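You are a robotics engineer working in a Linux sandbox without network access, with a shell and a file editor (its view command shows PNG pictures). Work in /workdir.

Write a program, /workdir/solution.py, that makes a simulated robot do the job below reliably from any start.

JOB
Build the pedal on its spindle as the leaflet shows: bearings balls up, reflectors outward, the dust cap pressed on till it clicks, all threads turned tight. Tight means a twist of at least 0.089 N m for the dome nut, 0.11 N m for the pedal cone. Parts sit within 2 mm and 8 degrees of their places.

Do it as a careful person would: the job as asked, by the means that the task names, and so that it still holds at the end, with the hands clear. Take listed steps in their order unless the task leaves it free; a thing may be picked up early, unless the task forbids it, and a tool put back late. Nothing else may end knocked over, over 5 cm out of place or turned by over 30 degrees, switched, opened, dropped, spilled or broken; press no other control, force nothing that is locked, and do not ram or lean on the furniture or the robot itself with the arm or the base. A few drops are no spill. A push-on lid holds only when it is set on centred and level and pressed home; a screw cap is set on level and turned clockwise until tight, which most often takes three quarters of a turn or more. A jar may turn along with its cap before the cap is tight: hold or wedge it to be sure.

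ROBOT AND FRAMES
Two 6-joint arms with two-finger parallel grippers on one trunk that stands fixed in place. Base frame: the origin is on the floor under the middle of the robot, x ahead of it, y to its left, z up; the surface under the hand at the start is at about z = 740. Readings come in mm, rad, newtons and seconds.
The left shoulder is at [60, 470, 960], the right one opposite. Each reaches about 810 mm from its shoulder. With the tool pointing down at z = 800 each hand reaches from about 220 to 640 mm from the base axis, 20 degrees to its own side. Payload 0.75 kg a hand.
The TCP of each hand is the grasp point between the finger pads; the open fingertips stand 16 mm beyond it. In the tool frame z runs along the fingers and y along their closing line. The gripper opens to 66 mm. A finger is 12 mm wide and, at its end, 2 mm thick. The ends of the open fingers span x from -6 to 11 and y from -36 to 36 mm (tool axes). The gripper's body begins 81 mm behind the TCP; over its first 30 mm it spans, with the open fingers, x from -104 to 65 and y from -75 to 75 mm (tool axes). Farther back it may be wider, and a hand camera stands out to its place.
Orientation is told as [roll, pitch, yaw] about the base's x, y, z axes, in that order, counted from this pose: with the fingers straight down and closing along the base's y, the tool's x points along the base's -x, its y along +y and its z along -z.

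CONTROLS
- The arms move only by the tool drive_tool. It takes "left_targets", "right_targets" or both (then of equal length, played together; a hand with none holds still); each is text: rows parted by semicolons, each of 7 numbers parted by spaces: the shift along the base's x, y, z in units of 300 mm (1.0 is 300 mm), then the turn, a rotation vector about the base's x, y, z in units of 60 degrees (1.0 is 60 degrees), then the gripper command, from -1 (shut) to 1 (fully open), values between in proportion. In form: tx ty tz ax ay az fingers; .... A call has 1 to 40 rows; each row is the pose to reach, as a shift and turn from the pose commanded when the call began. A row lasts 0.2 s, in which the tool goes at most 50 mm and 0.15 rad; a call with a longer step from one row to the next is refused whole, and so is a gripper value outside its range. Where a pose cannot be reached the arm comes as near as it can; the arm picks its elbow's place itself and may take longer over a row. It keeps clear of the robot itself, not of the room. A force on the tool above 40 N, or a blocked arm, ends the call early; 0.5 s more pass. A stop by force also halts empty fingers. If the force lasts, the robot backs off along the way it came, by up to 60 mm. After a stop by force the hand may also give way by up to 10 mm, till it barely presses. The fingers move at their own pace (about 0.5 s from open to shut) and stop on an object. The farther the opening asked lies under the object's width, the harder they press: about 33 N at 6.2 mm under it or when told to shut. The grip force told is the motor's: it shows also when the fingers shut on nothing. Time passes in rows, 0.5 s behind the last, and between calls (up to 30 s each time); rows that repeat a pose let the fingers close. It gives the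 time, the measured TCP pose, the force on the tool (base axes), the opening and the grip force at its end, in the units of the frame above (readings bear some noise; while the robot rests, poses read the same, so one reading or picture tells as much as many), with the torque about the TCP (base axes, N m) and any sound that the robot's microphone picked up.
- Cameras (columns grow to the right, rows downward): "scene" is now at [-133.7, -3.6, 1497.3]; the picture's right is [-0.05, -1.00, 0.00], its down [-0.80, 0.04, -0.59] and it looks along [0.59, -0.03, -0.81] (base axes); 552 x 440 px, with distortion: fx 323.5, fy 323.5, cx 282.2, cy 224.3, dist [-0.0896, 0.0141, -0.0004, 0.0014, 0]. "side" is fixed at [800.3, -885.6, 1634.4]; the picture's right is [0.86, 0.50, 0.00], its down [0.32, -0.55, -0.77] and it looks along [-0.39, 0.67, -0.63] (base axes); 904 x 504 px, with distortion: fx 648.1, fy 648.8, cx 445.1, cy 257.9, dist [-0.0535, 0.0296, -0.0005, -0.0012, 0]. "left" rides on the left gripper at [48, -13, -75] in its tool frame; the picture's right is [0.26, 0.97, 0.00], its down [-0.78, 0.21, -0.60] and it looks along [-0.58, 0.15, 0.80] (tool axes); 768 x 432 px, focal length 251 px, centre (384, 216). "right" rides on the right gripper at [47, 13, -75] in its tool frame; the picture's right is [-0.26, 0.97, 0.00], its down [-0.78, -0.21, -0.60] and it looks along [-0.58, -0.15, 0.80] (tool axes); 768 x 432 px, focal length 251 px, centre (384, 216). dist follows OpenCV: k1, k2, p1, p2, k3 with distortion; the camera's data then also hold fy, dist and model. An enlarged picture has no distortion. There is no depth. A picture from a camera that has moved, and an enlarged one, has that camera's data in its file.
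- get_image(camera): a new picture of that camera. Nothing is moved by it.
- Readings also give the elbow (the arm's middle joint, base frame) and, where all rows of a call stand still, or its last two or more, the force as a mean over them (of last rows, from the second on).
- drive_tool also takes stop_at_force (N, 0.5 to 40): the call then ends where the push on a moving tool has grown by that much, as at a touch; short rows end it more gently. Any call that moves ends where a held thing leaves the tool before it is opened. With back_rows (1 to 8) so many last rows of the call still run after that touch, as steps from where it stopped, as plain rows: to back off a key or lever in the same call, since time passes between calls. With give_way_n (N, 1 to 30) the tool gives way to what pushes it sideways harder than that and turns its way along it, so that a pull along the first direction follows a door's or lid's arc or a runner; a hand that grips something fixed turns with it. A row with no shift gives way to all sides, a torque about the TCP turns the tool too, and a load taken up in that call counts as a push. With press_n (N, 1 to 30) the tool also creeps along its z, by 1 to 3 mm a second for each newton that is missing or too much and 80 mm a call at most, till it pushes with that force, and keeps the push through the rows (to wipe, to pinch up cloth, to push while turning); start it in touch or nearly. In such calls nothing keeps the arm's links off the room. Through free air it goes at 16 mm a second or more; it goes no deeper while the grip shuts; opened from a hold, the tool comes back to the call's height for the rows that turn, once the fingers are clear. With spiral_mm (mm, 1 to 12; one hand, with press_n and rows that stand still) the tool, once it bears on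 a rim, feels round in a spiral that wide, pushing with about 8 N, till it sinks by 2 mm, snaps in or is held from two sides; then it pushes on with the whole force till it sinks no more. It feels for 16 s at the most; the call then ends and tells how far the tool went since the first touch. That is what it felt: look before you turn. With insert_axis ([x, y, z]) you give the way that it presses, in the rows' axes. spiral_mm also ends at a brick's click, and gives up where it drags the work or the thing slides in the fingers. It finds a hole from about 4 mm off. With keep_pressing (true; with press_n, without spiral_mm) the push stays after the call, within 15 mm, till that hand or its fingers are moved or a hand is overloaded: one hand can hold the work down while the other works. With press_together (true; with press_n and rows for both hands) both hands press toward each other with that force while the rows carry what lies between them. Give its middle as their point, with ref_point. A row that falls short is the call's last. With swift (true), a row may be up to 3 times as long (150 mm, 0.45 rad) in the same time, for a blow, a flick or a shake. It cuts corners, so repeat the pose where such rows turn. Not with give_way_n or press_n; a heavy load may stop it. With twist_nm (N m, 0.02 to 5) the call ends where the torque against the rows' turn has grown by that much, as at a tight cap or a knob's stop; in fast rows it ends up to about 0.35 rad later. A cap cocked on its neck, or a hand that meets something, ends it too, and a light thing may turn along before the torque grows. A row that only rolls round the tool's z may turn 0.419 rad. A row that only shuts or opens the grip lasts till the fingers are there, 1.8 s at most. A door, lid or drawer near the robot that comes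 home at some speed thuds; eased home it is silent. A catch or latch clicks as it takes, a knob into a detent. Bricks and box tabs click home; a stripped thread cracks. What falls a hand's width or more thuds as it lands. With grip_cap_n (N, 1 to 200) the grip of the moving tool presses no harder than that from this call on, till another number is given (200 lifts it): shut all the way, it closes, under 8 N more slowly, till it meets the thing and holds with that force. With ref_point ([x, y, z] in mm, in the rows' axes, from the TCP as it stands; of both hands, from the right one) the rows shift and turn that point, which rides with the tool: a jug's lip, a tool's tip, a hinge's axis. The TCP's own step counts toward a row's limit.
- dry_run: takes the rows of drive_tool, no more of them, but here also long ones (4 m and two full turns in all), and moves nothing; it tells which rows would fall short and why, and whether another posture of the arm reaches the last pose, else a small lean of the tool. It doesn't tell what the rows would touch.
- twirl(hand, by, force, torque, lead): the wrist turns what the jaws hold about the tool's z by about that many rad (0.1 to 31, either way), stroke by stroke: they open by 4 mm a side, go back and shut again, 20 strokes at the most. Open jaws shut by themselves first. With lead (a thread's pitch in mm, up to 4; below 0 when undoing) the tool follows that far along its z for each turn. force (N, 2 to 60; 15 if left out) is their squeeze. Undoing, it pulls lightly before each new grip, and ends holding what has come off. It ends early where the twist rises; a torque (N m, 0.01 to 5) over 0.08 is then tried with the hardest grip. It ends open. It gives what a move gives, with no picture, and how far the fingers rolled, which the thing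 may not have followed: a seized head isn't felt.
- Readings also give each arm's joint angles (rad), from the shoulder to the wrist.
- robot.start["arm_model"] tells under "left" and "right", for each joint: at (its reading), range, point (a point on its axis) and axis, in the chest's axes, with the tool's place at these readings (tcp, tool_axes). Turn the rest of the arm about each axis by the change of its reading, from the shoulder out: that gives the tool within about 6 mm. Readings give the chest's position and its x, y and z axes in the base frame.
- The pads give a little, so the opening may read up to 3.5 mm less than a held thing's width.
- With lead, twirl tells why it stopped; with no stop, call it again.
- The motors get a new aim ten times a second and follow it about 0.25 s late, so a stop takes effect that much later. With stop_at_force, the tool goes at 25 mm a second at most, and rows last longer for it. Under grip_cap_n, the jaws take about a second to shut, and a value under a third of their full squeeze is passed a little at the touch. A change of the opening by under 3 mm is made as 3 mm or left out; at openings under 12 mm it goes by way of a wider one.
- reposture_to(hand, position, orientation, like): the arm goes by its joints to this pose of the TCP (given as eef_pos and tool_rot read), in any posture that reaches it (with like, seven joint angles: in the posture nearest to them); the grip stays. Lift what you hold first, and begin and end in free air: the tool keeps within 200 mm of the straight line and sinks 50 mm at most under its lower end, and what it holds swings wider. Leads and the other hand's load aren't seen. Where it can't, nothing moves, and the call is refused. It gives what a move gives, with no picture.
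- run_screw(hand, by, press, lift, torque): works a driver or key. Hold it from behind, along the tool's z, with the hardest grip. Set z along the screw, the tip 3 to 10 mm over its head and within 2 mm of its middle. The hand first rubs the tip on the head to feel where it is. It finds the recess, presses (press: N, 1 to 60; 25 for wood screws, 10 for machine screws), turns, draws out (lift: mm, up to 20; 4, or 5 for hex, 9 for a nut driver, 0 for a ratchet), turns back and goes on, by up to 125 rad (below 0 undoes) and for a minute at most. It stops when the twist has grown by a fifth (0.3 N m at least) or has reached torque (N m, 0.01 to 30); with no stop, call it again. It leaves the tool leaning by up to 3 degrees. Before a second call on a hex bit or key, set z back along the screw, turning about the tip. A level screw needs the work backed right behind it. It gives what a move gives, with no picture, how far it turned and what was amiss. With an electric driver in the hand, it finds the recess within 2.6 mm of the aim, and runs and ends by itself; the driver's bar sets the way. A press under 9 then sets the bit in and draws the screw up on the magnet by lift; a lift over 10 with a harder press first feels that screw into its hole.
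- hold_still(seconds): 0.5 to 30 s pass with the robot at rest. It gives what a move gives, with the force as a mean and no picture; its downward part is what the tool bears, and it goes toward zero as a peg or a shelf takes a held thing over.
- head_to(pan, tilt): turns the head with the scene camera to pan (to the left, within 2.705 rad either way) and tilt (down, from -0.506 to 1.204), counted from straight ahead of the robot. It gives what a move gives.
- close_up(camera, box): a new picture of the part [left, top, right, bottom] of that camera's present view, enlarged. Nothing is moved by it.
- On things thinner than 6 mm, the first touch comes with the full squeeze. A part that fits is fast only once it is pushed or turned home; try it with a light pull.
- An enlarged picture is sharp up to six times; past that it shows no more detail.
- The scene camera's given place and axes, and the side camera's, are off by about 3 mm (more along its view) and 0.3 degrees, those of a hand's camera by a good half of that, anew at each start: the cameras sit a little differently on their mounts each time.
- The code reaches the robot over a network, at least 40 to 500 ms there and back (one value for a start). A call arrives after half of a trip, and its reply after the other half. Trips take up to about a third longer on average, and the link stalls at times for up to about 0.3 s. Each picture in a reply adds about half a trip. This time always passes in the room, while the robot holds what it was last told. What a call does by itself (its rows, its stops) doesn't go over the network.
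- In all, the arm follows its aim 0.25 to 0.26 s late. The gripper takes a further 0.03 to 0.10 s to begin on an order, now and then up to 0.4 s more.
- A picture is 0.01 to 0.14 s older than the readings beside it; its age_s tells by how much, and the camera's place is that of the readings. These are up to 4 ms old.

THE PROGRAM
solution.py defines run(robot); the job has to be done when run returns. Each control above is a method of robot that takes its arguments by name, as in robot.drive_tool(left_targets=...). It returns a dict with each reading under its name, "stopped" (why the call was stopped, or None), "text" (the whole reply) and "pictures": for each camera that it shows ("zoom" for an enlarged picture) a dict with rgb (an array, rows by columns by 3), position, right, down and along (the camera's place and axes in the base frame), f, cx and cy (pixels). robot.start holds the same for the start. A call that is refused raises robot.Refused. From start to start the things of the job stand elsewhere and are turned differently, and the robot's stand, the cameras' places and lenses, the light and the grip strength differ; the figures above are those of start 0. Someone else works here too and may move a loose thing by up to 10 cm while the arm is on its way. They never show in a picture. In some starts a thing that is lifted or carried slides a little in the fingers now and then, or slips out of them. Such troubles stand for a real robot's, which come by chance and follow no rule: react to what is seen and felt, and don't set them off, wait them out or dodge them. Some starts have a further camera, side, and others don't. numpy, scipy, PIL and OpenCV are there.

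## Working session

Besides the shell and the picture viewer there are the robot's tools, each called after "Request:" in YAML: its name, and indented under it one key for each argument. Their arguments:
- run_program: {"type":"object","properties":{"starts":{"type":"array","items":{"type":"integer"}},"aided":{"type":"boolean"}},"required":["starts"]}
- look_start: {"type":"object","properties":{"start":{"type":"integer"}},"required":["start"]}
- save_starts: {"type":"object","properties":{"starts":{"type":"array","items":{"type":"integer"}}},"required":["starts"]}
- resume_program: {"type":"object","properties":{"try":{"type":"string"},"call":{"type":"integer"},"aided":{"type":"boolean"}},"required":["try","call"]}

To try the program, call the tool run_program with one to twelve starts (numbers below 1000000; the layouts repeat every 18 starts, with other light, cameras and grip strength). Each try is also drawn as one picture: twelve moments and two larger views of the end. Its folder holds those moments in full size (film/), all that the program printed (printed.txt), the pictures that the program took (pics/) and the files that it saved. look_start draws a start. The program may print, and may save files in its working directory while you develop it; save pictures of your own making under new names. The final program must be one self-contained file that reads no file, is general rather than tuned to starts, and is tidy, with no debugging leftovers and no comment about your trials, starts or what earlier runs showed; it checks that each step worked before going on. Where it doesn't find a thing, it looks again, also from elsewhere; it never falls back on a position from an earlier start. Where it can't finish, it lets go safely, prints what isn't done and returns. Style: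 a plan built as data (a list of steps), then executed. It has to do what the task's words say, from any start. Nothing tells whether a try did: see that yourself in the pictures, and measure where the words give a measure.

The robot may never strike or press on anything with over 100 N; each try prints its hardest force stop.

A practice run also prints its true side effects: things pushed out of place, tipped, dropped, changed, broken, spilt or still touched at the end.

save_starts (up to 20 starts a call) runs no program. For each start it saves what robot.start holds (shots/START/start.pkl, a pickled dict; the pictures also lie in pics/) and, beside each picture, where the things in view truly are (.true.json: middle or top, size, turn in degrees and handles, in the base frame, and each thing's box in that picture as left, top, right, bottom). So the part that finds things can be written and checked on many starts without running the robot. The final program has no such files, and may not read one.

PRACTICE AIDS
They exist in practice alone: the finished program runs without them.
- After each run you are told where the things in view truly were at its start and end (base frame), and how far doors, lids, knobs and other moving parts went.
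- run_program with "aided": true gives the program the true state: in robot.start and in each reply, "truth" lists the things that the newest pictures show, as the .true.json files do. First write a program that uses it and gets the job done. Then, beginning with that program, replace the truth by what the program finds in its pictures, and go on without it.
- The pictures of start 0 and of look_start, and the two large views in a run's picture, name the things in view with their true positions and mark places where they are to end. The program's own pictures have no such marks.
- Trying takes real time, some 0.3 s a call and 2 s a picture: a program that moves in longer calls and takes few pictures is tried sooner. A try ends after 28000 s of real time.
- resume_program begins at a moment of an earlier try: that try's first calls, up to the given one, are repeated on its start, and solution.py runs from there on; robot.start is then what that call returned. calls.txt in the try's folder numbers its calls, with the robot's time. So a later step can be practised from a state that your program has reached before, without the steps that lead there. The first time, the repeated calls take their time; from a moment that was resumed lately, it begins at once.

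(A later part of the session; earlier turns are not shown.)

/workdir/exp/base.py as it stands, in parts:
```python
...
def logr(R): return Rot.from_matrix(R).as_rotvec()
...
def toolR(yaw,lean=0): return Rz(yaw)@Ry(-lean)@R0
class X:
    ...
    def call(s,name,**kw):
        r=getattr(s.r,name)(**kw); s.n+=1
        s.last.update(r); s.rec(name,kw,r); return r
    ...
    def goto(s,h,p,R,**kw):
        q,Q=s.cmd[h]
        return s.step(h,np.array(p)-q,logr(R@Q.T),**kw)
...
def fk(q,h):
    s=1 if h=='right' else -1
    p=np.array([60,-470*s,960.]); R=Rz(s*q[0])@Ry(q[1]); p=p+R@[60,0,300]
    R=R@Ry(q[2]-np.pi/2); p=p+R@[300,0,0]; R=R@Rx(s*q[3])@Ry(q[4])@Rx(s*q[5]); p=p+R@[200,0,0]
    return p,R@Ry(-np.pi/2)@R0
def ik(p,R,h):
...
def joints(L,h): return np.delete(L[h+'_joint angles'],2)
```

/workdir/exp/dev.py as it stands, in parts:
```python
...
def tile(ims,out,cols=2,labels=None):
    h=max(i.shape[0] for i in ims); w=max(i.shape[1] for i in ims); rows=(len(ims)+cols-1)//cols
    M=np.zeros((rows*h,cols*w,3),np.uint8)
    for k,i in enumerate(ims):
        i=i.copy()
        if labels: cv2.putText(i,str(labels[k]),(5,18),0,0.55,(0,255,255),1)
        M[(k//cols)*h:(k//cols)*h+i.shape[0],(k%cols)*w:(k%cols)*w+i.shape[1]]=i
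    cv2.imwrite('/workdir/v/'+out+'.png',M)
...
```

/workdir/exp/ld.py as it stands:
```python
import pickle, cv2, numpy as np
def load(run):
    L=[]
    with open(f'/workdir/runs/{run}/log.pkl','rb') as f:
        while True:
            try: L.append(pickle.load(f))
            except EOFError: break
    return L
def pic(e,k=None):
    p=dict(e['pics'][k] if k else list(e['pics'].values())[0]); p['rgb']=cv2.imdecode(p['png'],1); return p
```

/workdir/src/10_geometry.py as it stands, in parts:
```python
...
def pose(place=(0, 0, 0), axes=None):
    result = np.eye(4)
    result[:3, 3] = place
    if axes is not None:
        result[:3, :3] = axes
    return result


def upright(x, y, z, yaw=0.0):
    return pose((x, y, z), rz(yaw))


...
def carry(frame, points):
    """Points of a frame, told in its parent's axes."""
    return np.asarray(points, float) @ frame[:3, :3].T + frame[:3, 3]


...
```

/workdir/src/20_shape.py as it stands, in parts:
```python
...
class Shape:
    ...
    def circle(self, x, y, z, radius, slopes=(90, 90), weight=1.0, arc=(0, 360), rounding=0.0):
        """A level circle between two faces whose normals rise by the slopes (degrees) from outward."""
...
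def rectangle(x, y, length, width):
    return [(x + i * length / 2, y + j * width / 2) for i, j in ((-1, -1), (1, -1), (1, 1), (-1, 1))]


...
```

View /workdir/start0/pics/000_scene.png

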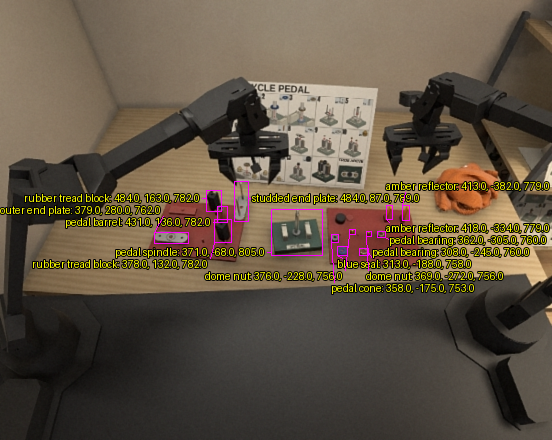

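View /workdir/start0/pics/000_side.png

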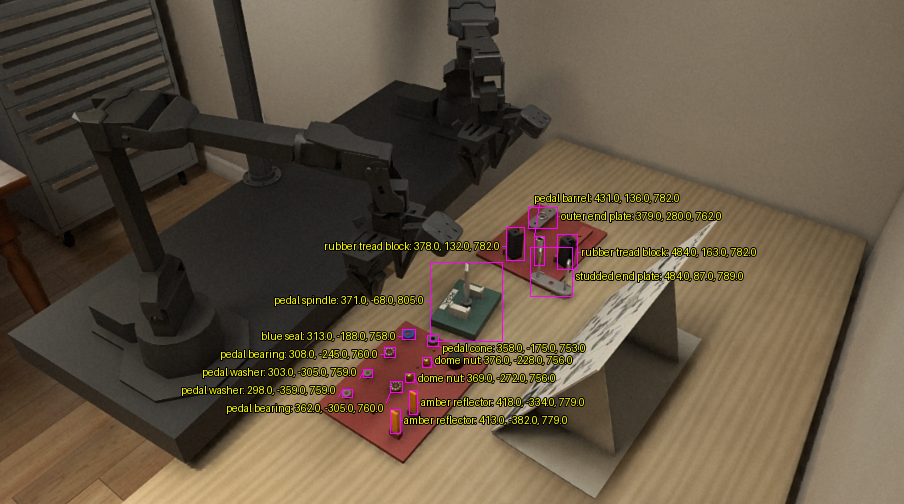

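```bash
cd /workdir && cat >> exp/dev.py <<'EOF'

FSH={'pedal spindle':jig_shape,'blue seal':seal_shape,'pedal bearing':bearing_shape,'studded end plate':studded_plate_shape,'pedal barrel':barrel_shape,'rubber tread block':block_shape,'amber reflector':reflector_shape,'outer end plate':outer_plate_shape,'pedal washer':washer_shape,'dome nut':nut_shape,'pedal cone':cone_shape}
def shot_truth(s):
    out={}
    for f in glob.glob(f'/workdir/shots/{s}/pics/*.true.json'):
        for t in json.load(open(f))['things']: out[(t['name'],tuple(t['centre']))]=t
    return list(out.values())
EOF
cat > exp/lay.py <<'EOF'
from dev import *
ims=[]
for s in range(18):
    T=shot_truth(s); sc=0.5
    im=np.full((270,600,3),255,np.uint8)
    P=lambda p:(int((600-p[1])*sc),int((720-p[0])*sc))
    def poly(fr,l,w,c): cv2.polylines(im,[np.array([P(carry(fr,[*q,0])) for q in rectangle(0,0,l,w)])],True,c,1)
    for y in(470,-470):
        for r in(555,590): cv2.circle(im,P((60,y)),int(r*sc),(200,200,200),1)
    for t in T:
        fr=upright(*t['centre'],t['yaw']*DEG); n=t['name']
        if 'seal' in n: poly(fr@pose((92,62,0)),250,190,(0,0,255))
        if 'outer' in n: poly(fr@pose((66,45,0)),250,190,(0,0,255))
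        c=(0,150,0) if 'spindle' in n else (255,0,255) if 'cone' in n else (0,160,220) if 'nut' in n else (255,0,0) if 'studded' in n else (0,0,0)
        poly(fr,*t['size'][:2],c)
        if t['tilt']: cv2.putText(im,str(t['tilt']),P(t['centre']),0,0.4,c,1)
    cv2.putText(im,str(s),(5,20),0,0.7,(0,0,0),2); cv2.rectangle(im,(0,0),(599,269),(0,0,0),1)
    ims.append(im)
tile(ims,'a',3)
EOF
cd exp && python lay.py
```

```text
(no output)
```

View /workdir/v/a.png

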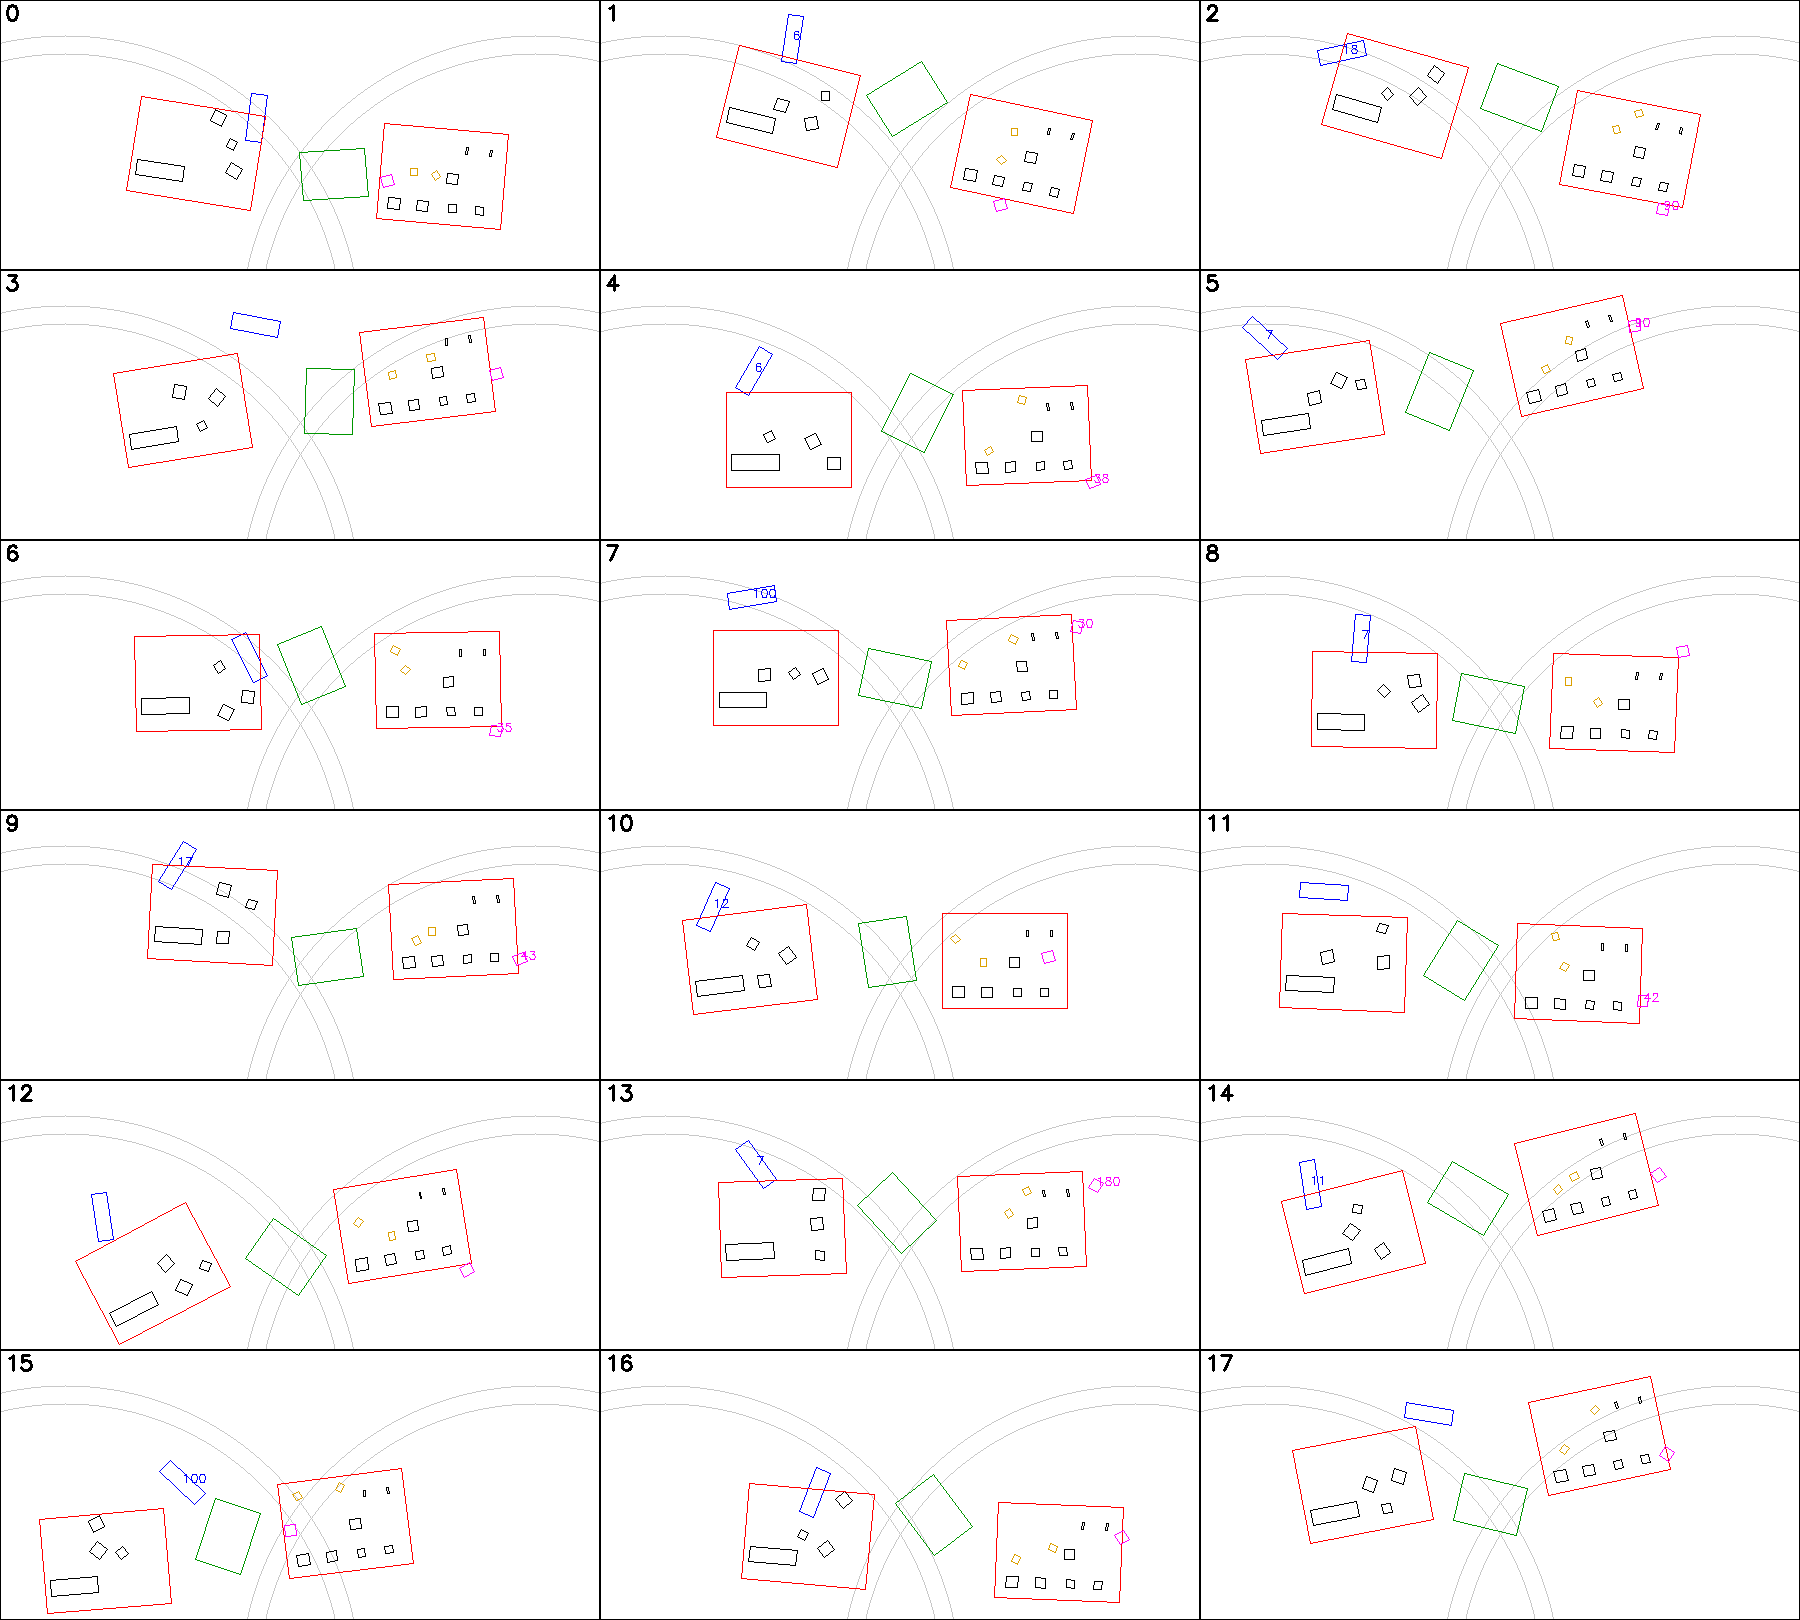

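Request:
save_starts:
  starts: [19,20]

```text
shots/19: start.pkl, pics/000_scene.true.json, pics/000_right.true.json, pics/000_left.true.json, pics/000_side.true.json
shots/20: start.pkl, pics/000_scene.true.json, pics/000_right.true.json, pics/000_left.true.json, pics/000_side.true.json
```

```bash
cd /workdir/exp && cat > lay2.py <<'EOF'
from dev import *
for a,b in((1,19),(2,20)):
    for s in (a,b): print(s,sorted([(t['name'][-5:],[int(v) for v in t['centre']],int(t['yaw']),t['tilt']) for t in shot_truth(s) if t['name'].split()[-1] in('spindle','cone','plate','nut')]))
ims=[]
for s in range(18):
    st=pickle.load(open(f'../shots/{s}/start.pkl','rb')); c=st['pictures']['scene']
    v,u=np.mgrid[0:300,0:600]; P=np.dstack([780-v*2.,600-u*2.,740+0*u])
    L=(P-c['position'])@np.array([c['right'],c['down'],c['along']]).T
    K=np.array([[c['f'],0,c['cx']],[0,c.get('fy',c['f']),c['cy']],[0,0,1]])
    px=cv2.projectPoints(L.reshape(-1,3),np.zeros(3),np.zeros(3),K,np.array(c.get('dist',[0]*5),float))[0].reshape(300,600,2)
    im=cv2.cvtColor(cv2.remap(c['rgb'],px.astype(np.float32),None,cv2.INTER_LINEAR),cv2.COLOR_RGB2BGR)
    for y in(470,-470):
        for r in(555,590): cv2.circle(im,(int((600-y)/2),360),r//2,(255,255,255),1)
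    ims.append(im)
tile(ims,'a',3,list(range(18)))
EOF
python lay2.py
```

```text
1 [(' cone', [310, -201, 744], -75, 0), ('e nut', [400, -203, 756], -46, 0), ('e nut', [456, -229, 756], 90, 0), ('indle', [522, -14, 805], -58, 0), ('plate', [479, 298, 762], -104, 0), ('plate', [642, 215, 785], -9, 6)]
19 [(' cone', [310, -201, 744], -75, 0), ('e nut', [400, -203, 756], -46, 0), ('e nut', [456, -229, 756], 90, 0), ('indle', [522, -14, 805], -58, 0), ('plate', [479, 298, 762], -104, 0), ('plate', [642, 215, 785], -9, 6)]
2 [(' cone', [301, -326, 750], 81, 90), ('e nut', [461, -233, 756], 105, 0), ('e nut', [493, -278, 756], 17, 0), ('indle', [525, -39, 805], 69, 0), ('plate', [503, 286, 762], -106, 0), ('plate', [614, 316, 791], 103, 18)]
20 [(' cone', [301, -326, 750], 81, 90), ('e nut', [461, -233, 756], 105, 0), ('e nut', [493, -278, 756], 17, 0), ('indle', [525, -39, 805], 69, 0), ('plate', [503, 286, 762], -106, 0), ('plate', [614, 316, 791], 103, 18)]
```

View /workdir/v/a.png

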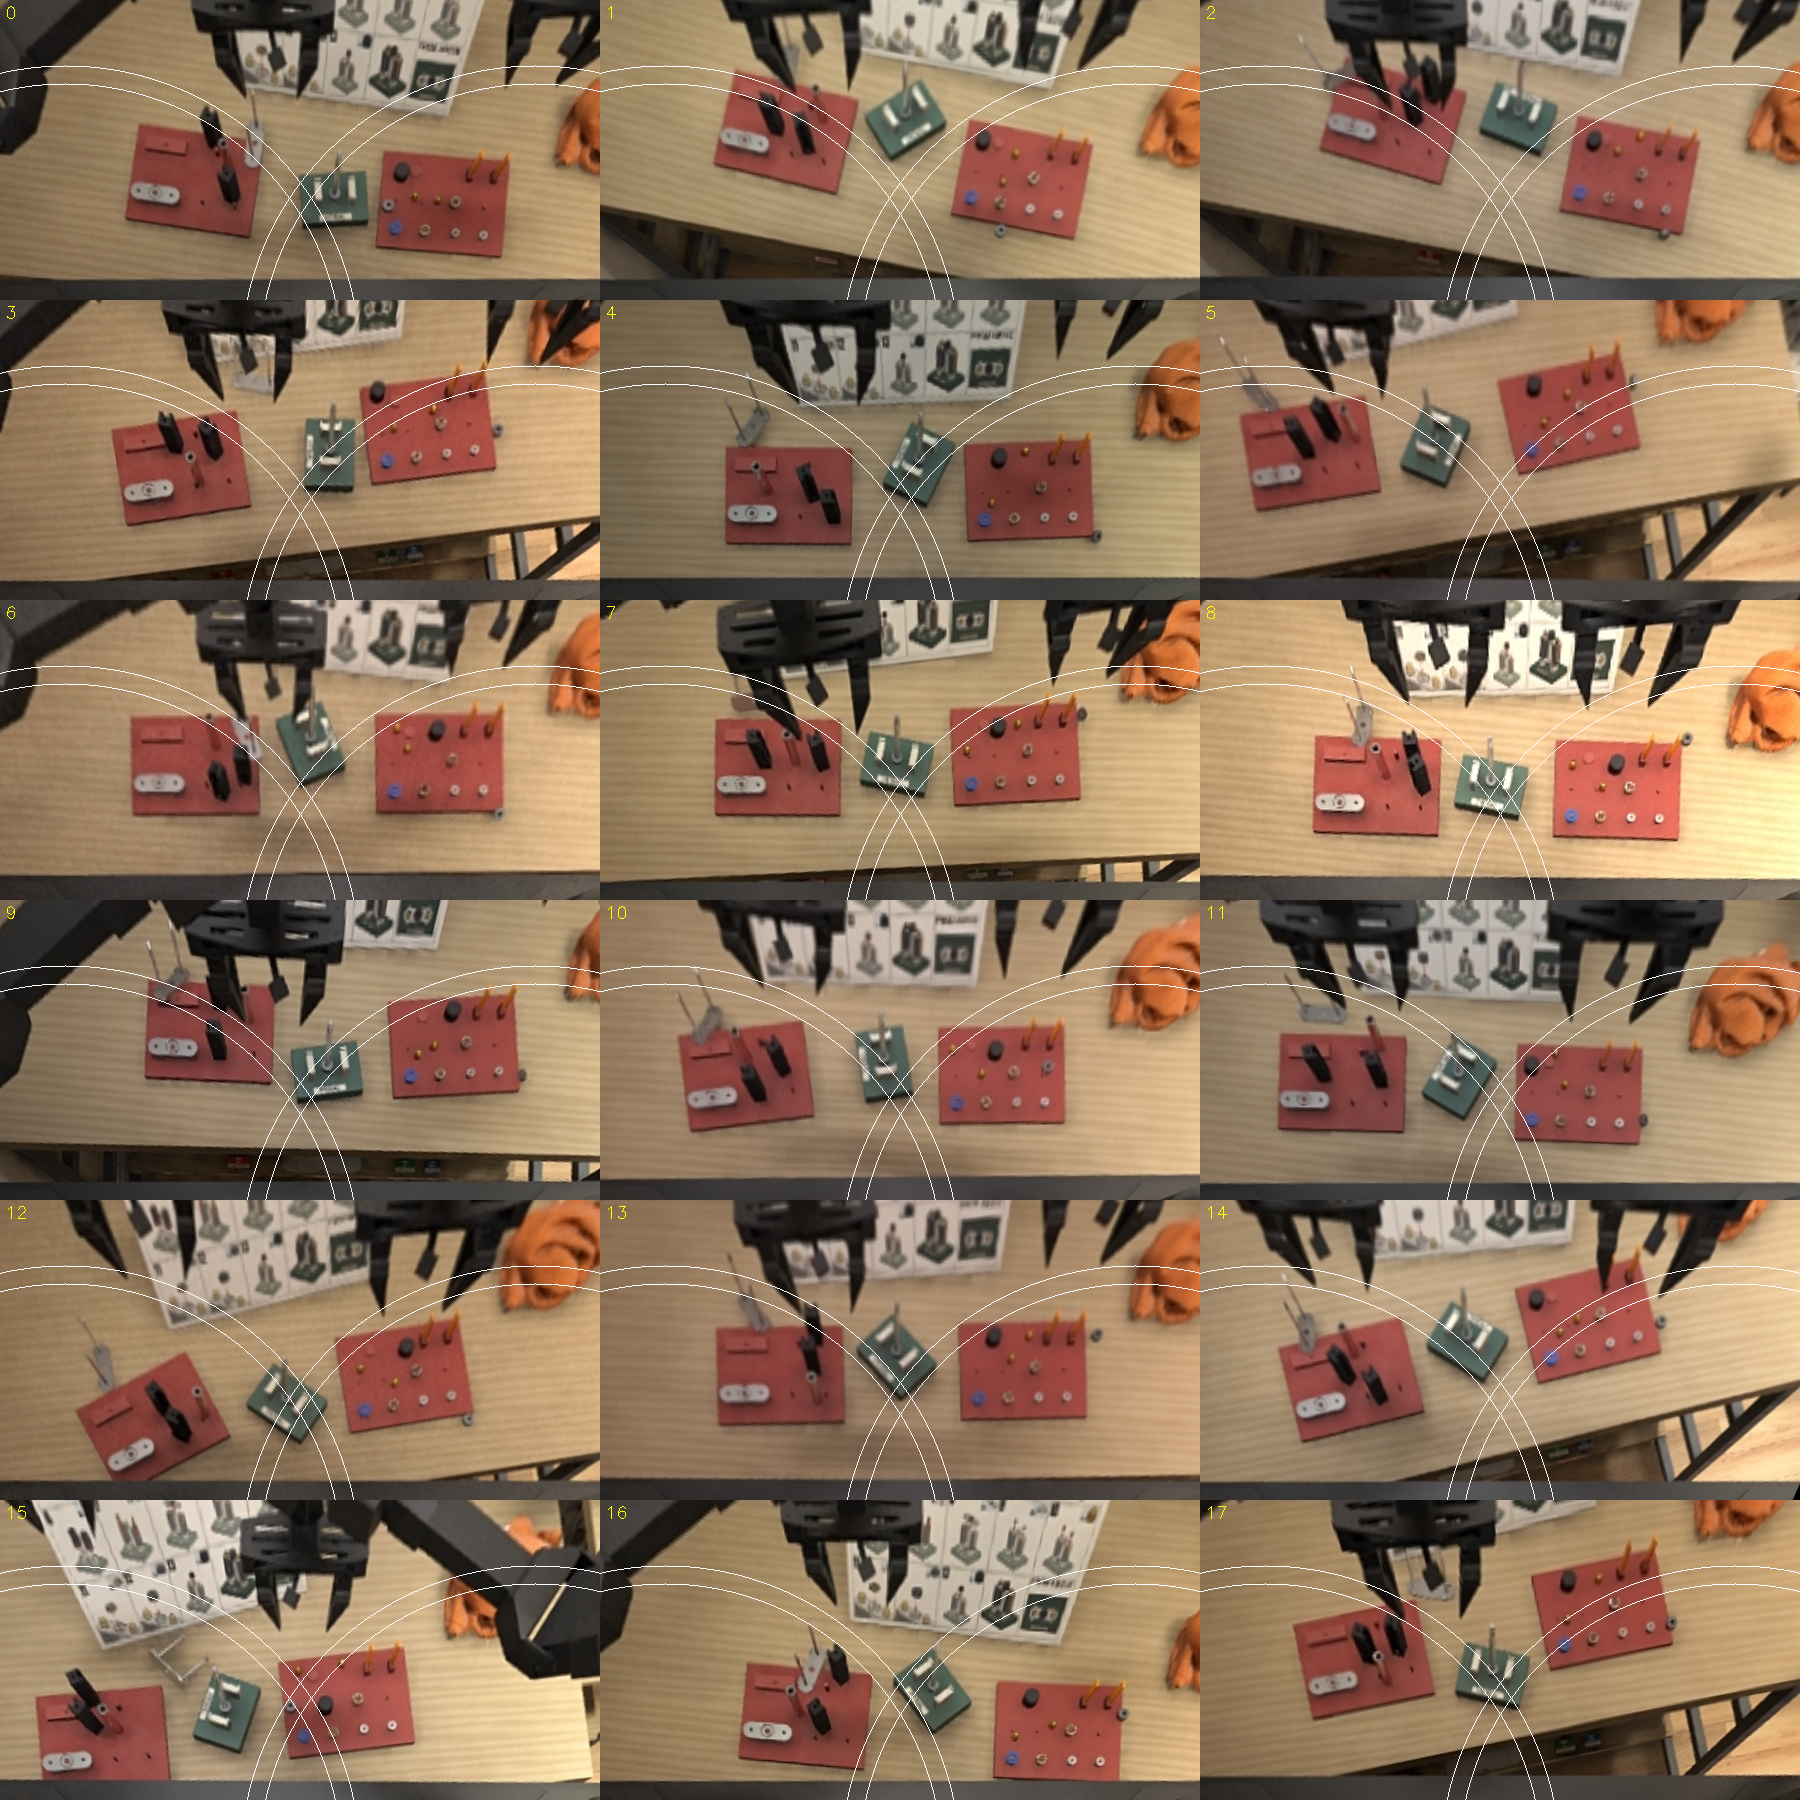

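```bash
cd /workdir
cat > exp/e3.py <<'EOF'
def run(robot):
    x=X(robot); t0=time.time(); out=open('texts.txt','w')
    x.goto('left',(350,400,1000),toolR(0)); x.goto('right',(350,-400,1000),toolR(0))
    for h,s in(('left',-1),('right',1)):
        r=x.call('reposture_to',hand=h,position=[350,-420*s,1000],orientation=[0,0,0]); x.cmd[h]=(np.array([350,-420*s,1000.]),toolR(0)); print(r['text'],file=out)
    try:
        r=robot.dry_run(right_targets='0.1 0 0 0 0 0 1'); print({k:v for k,v in r.items() if k!='pictures'},file=out)
    except Exception as e: print(e,file=out)
    rng=np.random.default_rng(0); data=[]
    def both(qs,n,hold):
        kw={}
        for h in qs:
            p,R=x.cmd[h]; q0=ik(p,R,h); rows=[]
            for k in list(range(1,n+1))+[n]*hold:
                P,Q=fk(q0+(qs[h]-q0)*k/n,h); rows.append(' '.join(f'{v:.6f}' for v in [*((P-p)/300),*(logr(Q@R.T)/(np.pi/3)),1]))
            kw[h+'_targets']=';'.join(rows); x.cmd[h]=(P,Q)
        r=x.call('drive_tool',**kw)
        if r['stopped'] or 'reach' in r['text']: print(r['text'],file=out)
        data.append({h:(qs[h],ik(*x.pose(h),h),joints(x.last,h),x.last[h+'_wrist_force'],x.last[h+'_wrist_torque']) for h in qs})
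    for (r,z,az,lean) in [(300,960,0,0),(450,960,0,0),(530,950,0,0),(570,900,1.0,0),(620,900,0.6,0.5),(400,890,-1,0)]:
        q0={h:ik(np.array([60+r*np.cos(0.1),-s*470+s*r*np.sin(0.1),z]),toolR(s*az,lean),h) for h,s in(('left',-1),('right',1))}
        both(q0,16,1)
        amp=np.array([0.02,0.06,-0.07,0.04,0.04,0.04])
        for k,n in [(0.8,3),(0.9,1),(0.95,1),(1,1),(-0.6,6),(-0.7,1),(-0.75,1),(-1,6),(0,1),(0.05,1)]:
            both({h:q0[h]+amp*k for h in q0},n,0)
    pickle.dump(data,open('data.pkl','wb'))
    r=x.call('twirl',hand='right',by=3,force=15,lead=1.0); print(r['text'],file=out)
    print(time.time()-t0)
EOF
cat exp/base.py exp/e3.py > solution.py
```

```text
(no output)
```

Request:
run_program:
  starts: [5,14,2]
  aided: true

```text
start 5: the program ran to its end; ended at 111 s after 72 calls; force stops 0; side effects: none; picture: runs/007_start5/film.png
truly, at the start (base frame, mm): pedal spindle middle [477.0, 121.0, 805.0], turned -22.0 degrees; blue seal middle [467.0, -68.0, 758.0], turned -77.0 degrees; pedal bearing middle [480.0, -123.0, 760.0], turned -77.0 degrees; studded end plate middle [584.0, 470.0, 785.0], turned 47.0 degrees; pedal barrel middle [491.0, 278.0, 782.0], turned 11.0 degrees; rubber tread block middle [499.0, 322.0, 782.0], turned -117.0 degrees; amber reflector middle [612.0, -175.0, 779.0], turned -77.0 degrees; rubber tread block middle [464.0, 371.0, 782.0], turned 103.0 degrees; amber reflector middle [623.0, -221.0, 779.0], turned -77.0 degrees; outer end plate middle [411.0, 428.0, 762.0], turned -81.0 degrees; pedal washer middle [494.0, -182.0, 759.0], turned -77.0 degrees; pedal washer middle [506.0, -235.0, 759.0], turned -77.0 degrees; pedal bearing middle [550.0, -163.0, 760.0], turned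 -77.0 degrees; dome nut middle [579.0, -138.0, 756.0], turned -100.0 degrees; dome nut middle [522.0, -92.0, 756.0], turned 27.0 degrees; pedal cone middle [608.0, -269.0, 750.0], turned 7.0 degrees
truly, at the end (base frame, mm): pedal spindle middle [477.0, 121.0, 805.0], turned -22.0 degrees; blue seal middle [467.0, -68.0, 758.0], turned -77.0 degrees; pedal bearing middle [480.0, -123.0, 760.0], turned -77.0 degrees; studded end plate middle [584.0, 470.0, 785.0], turned 47.0 degrees; pedal barrel middle [491.0, 278.0, 782.0], turned 11.0 degrees; rubber tread block middle [499.0, 322.0, 782.0], turned -117.0 degrees; amber reflector middle [612.0, -175.0, 779.0], turned -77.0 degrees; rubber tread block middle [464.0, 371.0, 782.0], turned 103.0 degrees; amber reflector middle [623.0, -221.0, 779.0], turned -77.0 degrees; outer end plate middle [411.0, 428.0, 762.0], turned -81.0 degrees; pedal washer middle [494.0, -182.0, 759.0], turned -77.0 degrees; pedal washer middle [506.0, -235.0, 759.0], turned -77.0 degrees; pedal bearing middle [550.0, -163.0, 760.0], turned -77.0 degrees; dome nut middle [579.0, -138.0, 756.0], turned -100.0 degrees; dome nut middle [522.0, -92.0, 756.0], turned 27.0 degrees; pedal cone middle [608.0, -269.0, 750.0], turned 7.0 degrees
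62.477445125579834

start 14: the program ran to its end; ended at 98 s after 72 calls; force stops 0; side effects: none; picture: runs/007_start14/film.png
truly, at the start (base frame, mm): pedal spindle middle [483.0, 64.0, 805.0], turned 59.0 degrees; blue seal middle [449.0, -99.0, 758.0], turned -76.0 degrees; pedal bearing middle [463.0, -154.0, 760.0], turned -76.0 degrees; studded end plate middle [511.0, 379.0, 789.0], turned 9.0 degrees; pedal barrel middle [462.0, 285.0, 782.0], turned -100.0 degrees; rubber tread block middle [416.0, 297.0, 782.0], turned -127.0 degrees; amber reflector middle [596.0, -203.0, 779.0], turned -76.0 degrees; rubber tread block middle [378.0, 235.0, 782.0], turned 35.0 degrees; amber reflector middle [607.0, -250.0, 779.0], turned -76.0 degrees; outer end plate middle [356.0, 346.0, 762.0], turned -76.0 degrees; pedal washer middle [477.0, -212.0, 759.0], turned -76.0 degrees; pedal washer middle [491.0, -266.0, 759.0], turned -76.0 degrees; pedal bearing middle [533.0, -193.0, 760.0], turned -76.0 degrees; dome nut middle [501.0, -116.0, 756.0], turned 40.0 degrees; dome nut middle [527.0, -149.0, 756.0], turned 25.0 degrees; pedal cone middle [530.0, -317.0, 744.0], turned 125.0 degrees
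truly, at the end (base frame, mm): pedal spindle middle [483.0, 64.0, 805.0], turned 59.0 degrees; blue seal middle [449.0, -99.0, 758.0], turned -76.0 degrees; pedal bearing middle [463.0, -154.0, 760.0], turned -76.0 degrees; studded end plate middle [511.0, 379.0, 789.0], turned 9.0 degrees; pedal barrel middle [462.0, 285.0, 782.0], turned -100.0 degrees; rubber tread block middle [416.0, 297.0, 782.0], turned -127.0 degrees; amber reflector middle [596.0, -203.0, 779.0], turned -76.0 degrees; rubber tread block middle [378.0, 235.0, 782.0], turned 35.0 degrees; amber reflector middle [607.0, -250.0, 779.0], turned -76.0 degrees; outer end plate middle [356.0, 346.0, 762.0], turned -76.0 degrees; pedal washer middle [477.0, -212.0, 759.0], turned -76.0 degrees; pedal washer middle [491.0, -266.0, 759.0], turned -76.0 degrees; pedal bearing middle [533.0, -193.0, 760.0], turned -76.0 degrees; dome nut middle [501.0, -116.0, 756.0], turned 40.0 degrees; dome nut middle [527.0, -149.0, 756.0], turned 25.0 degrees; pedal cone middle [530.0, -317.0, 744.0], turned 125.0 degrees
57.5033483505249

start 2: the program ran to its end; ended at 104 s after 72 calls; force stops 0; side effects: none; picture: runs/007_start2/film.png
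truly, at the start (base frame, mm): pedal spindle middle [525.0, -39.0, 805.0], turned 69.0 degrees; blue seal middle [378.0, -158.0, 758.0], turned -101.0 degrees; pedal bearing middle [367.0, -214.0, 760.0], turned -101.0 degrees; studded end plate middle [614.0, 316.0, 791.0], turned 103.0 degrees; pedal barrel middle [532.0, 225.0, 782.0], turned -135.0 degrees; rubber tread block middle [571.0, 128.0, 782.0], turned 143.0 degrees; amber reflector middle [467.0, -315.0, 779.0], turned -101.0 degrees; rubber tread block middle [527.0, 164.0, 782.0], turned -44.0 degrees; amber reflector middle [458.0, -362.0, 779.0], turned -101.0 degrees; outer end plate middle [503.0, 286.0, 762.0], turned -106.0 degrees; pedal washer middle [356.0, -273.0, 759.0], turned -101.0 degrees; pedal washer middle [346.0, -327.0, 759.0], turned -101.0 degrees; pedal bearing middle [415.0, -279.0, 760.0], turned -101.0 degrees; dome nut middle [461.0, -233.0, 756.0], turned 105.0 degrees; dome nut middle [493.0, -278.0, 756.0], turned 17.0 degrees; pedal cone middle [301.0, -326.0, 750.0], turned 81.0 degrees
truly, at the end (base frame, mm): pedal spindle middle [525.0, -39.0, 805.0], turned 69.0 degrees; blue seal middle [378.0, -158.0, 758.0], turned -101.0 degrees; pedal bearing middle [367.0, -214.0, 760.0], turned -101.0 degrees; studded end plate middle [614.0, 316.0, 791.0], turned 103.0 degrees; pedal barrel middle [532.0, 225.0, 782.0], turned -135.0 degrees; rubber tread block middle [571.0, 128.0, 782.0], turned 143.0 degrees; amber reflector middle [467.0, -315.0, 779.0], turned -101.0 degrees; rubber tread block middle [527.0, 164.0, 782.0], turned -44.0 degrees; amber reflector middle [458.0, -362.0, 779.0], turned -101.0 degrees; outer end plate middle [503.0, 286.0, 762.0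], turned -106.0 degrees; pedal washer middle [356.0, -273.0, 759.0], turned -101.0 degrees; pedal washer middle [346.0, -327.0, 759.0], turned -101.0 degrees; pedal bearing middle [415.0, -279.0, 760.0], turned -101.0 degrees; dome nut middle [461.0, -233.0, 756.0], turned 105.0 degrees; dome nut middle [493.0, -278.0, 756.0], turned 17.0 degrees; pedal cone middle [301.0, -326.0, 750.0], turned 81.0 degrees
58.08278679847717
```

```bash
cd /workdir; ls runs; cat runs/*start5/texts.txt
```

```text
002_start0
003_start15
004_start0
005_start0
007_start14
007_start2
007_start5
time_s: 5.9
left_eef_pos: [350.6, 418.5, 992.1]
left_tool_rot: [0.0, 0.029, -0.002]
left_wrist_force: [11.5, -3.0, 2.5]
left_wrist_torque: [-0.01, 0.38, 0.02]
left_finger_gap: 66.1
left_gripper_force: 0.1
left_joint angles: [0.171, -0.162, 0.0, 1.981, 0.005, 1.353, 0.169]
left_elbow: [70.1, 468.1, 1266.1]
right_eef_pos: [349.4, -400.3, 1005.5]
right_tool_rot: [-0.01, -0.005, -0.003]
right_wrist_force: [1.7, -1.4, 5.1]
right_wrist_torque: [-0.01, 0.41, 0.0]
right_finger_gap: 66.1
right_gripper_force: 0.0
right_joint angles: [0.244, -0.185, 0.0, 1.958, -0.01, 1.367, 0.248]
right_elbow: [62.9, -468.9, 1266.0]
chest position: [-0.2, 0.2, 960.0]
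chest axes: [[1.0, 0.0, 0.0], [0.0, 1.0, 0.0], [0.0, 0.0, 1.0]]
head pan, tilt: [-0.03, 1.023]
time_s: 7.0
left_eef_pos: [350.7, 418.9, 992.0]
left_tool_rot: [0.0, 0.029, 0.0]
left_wrist_force: [11.9, -2.8, 2.7]
left_wrist_torque: [0.02, 0.42, 0.07]
left_finger_gap: 66.1
left_gripper_force: 0.0
left_joint angles: [0.169, -0.162, 0.0, 1.983, 0.005, 1.351, 0.168]
left_elbow: [70.1, 468.1, 1266.1]
right_eef_pos: [349.8, -419.2, 998.0]
right_tool_rot: [-0.005, 0.007, 0.002]
right_wrist_force: [4.2, 1.0, 5.1]
right_wrist_torque: [-0.13, 0.37, -0.02]
right_finger_gap: 66.1
right_gripper_force: 0.0
right_joint angles: [0.176, -0.183, 0.0, 1.984, -0.003, 1.351, 0.175]
right_elbow: [64.2, -468.9, 1266.0]
chest position: [-0.2, 0.2, 960.0]
chest axes: [[1.0, 0.0, 0.0], [0.0, 1.0, 0.0], [0.0, 0.0, 1.0]]
head pan, tilt: [-0.03, 1.023]
{'stopped': None, 'text': 'every row is in reach', 'every row is in reach': '', 'truth': [{'name': 'pedal spindle', 'centre': [477.0, 121.0, 805.0], 'size': [130.0, 96.0, 129.0], 'yaw': -22.0, 'tilt': 0, 'foot_top_z': [740.0, 869.0]}, {'name': 'blue seal', 'centre': [467.0, -68.0, 758.0], 'size': [24.0, 23.0, 3.0], 'yaw': -77.0, 'tilt': 0, 'foot_top_z': [757.0, 760.0]}, {'name': 'pedal bearing', 'centre': [480.0, -123.0, 760.0], 'size': [21.0, 20.0, 5.0], 'yaw': -77.0, 'tilt': 0, 'foot_top_z': [757.0, 762.0]}, {'name': 'studded end plate', 'centre': [584.0, 470.0, 785.0], 'size': [95.0, 31.0, 81.0], 'yaw': 47.0, 'tilt': 7, 'foot_top_z': [739.0, 831.0]}, {'name': 'pedal barrel', 'centre': [491.0, 278.0, 782.0], 'size': [18.0, 17.0, 66.0], 'yaw': 11.0, 'tilt': 0, 'foot_top_z': [749.0, 815.0]}, {'name': 'rubber tread block', 'centre': [499.0, 322.0, 782.0], 'size': [25.0, 24.0, 66.0], 'yaw': -117.0, 'tilt': 0, 'foot_top_z': [749.0, 815.0]}, {'name': 'amber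 reflector', 'centre': [612.0, -175.0, 779.0], 'size': [4.0, 13.0, 60.0], 'yaw': -77.0, 'tilt': 0, 'foot_top_z': [749.0, 809.0]}, {'name': 'rubber tread block', 'centre': [464.0, 371.0, 782.0], 'size': [25.0, 24.0, 66.0], 'yaw': 103.0, 'tilt': 0, 'foot_top_z': [749.0, 815.0]}, {'name': 'amber reflector', 'centre': [623.0, -221.0, 779.0], 'size': [4.0, 13.0, 60.0], 'yaw': -77.0, 'tilt': 0, 'foot_top_z': [749.0, 809.0]}, {'name': 'outer end plate', 'centre': [411.0, 428.0, 762.0], 'size': [95.0, 31.0, 7.0], 'yaw': -81.0, 'tilt': 0, 'foot_top_z': [759.0, 766.0]}, {'name': 'pedal washer', 'centre': [494.0, -182.0, 759.0], 'size': [16.0, 16.0, 2.0], 'yaw': -77.0, 'tilt': 0, 'foot_top_z': [758.0, 760.0]}, {'name': 'pedal washer', 'centre': [506.0, -235.0, 759.0], 'size': [16.0, 16.0, 2.0], 'yaw': -77.0, 'tilt': 0, 'foot_top_z': [758.0, 760.0]}, {'name': 'pedal bearing', 'centre': [550.0, -163.0, 760.0], 'size': [21.0, 20.0, 5.0], 'yaw': -77.0, 'tilt': 0, 'foot_top_z': [757.0, 762.0]}, {'name': 'dome nut', 'centre': [579.0, -138.0, 756.0], 'size': [13.0, 15.0, 14.0], 'yaw': -100.0, 'tilt': 0, 'foot_top_z': [749.0, 763.0]}, {'name': 'dome nut', 'centre': [522.0, -92.0, 756.0], 'size': [13.0, 15.0, 14.0], 'yaw': 27.0, 'tilt': 0, 'foot_top_z': [749.0, 763.0]}, {'name': 'pedal cone', 'centre': [608.0, -269.0, 750.0], 'size': [22.0, 21.0, 9.0], 'yaw': 7.0, 'tilt': 90, 'foot_top_z': [736.0, 765.0]}]}
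time_s: 110.4
left_eef_pos: [454.2, 429.6, 885.6]
left_tool_rot: [0.01, 0.004, 0.998]
left_wrist_force: [-13.1, 2.5, -0.9]
left_mean force: [-13.32, 1.99, -0.85]
left_wrist_torque: [0.07, -0.35, -0.04]
left_finger_gap: 66.1
left_gripper_force: 0.0
left_joint angles: [0.103, 0.271, 0.0, 1.815, -0.002, 1.066, 1.101]
left_elbow: [197.2, 456.0, 1232.9]
right_eef_pos: [455.5, -430.6, 884.6]
right_tool_rot: [-0.016, 0.007, -1.007]
right_wrist_force: [-1.5, -0.4, 2.5]
right_mean force: [-1.09, -0.69, 2.26]
right_wrist_torque: [0.03, 0.32, 0.01]
right_finger_gap: 0.0
right_gripper_force: 19.2
right_joint angles: [0.099, 0.278, 0.0, 1.808, 0.0, 1.073, 1.107]
right_elbow: [199.1, -456.0, 1232.0]
chest position: [-0.2, 0.2, 960.0]
chest axes: [[1.0, 0.0, 0.0], [0.0, 1.0, 0.0], [0.0, 0.0, 1.0]]
head pan, tilt: [-0.03, 1.023]
fingers rolled: 0.0
strokes: 0
stopped: the jaws are shut, and hold nothing
```

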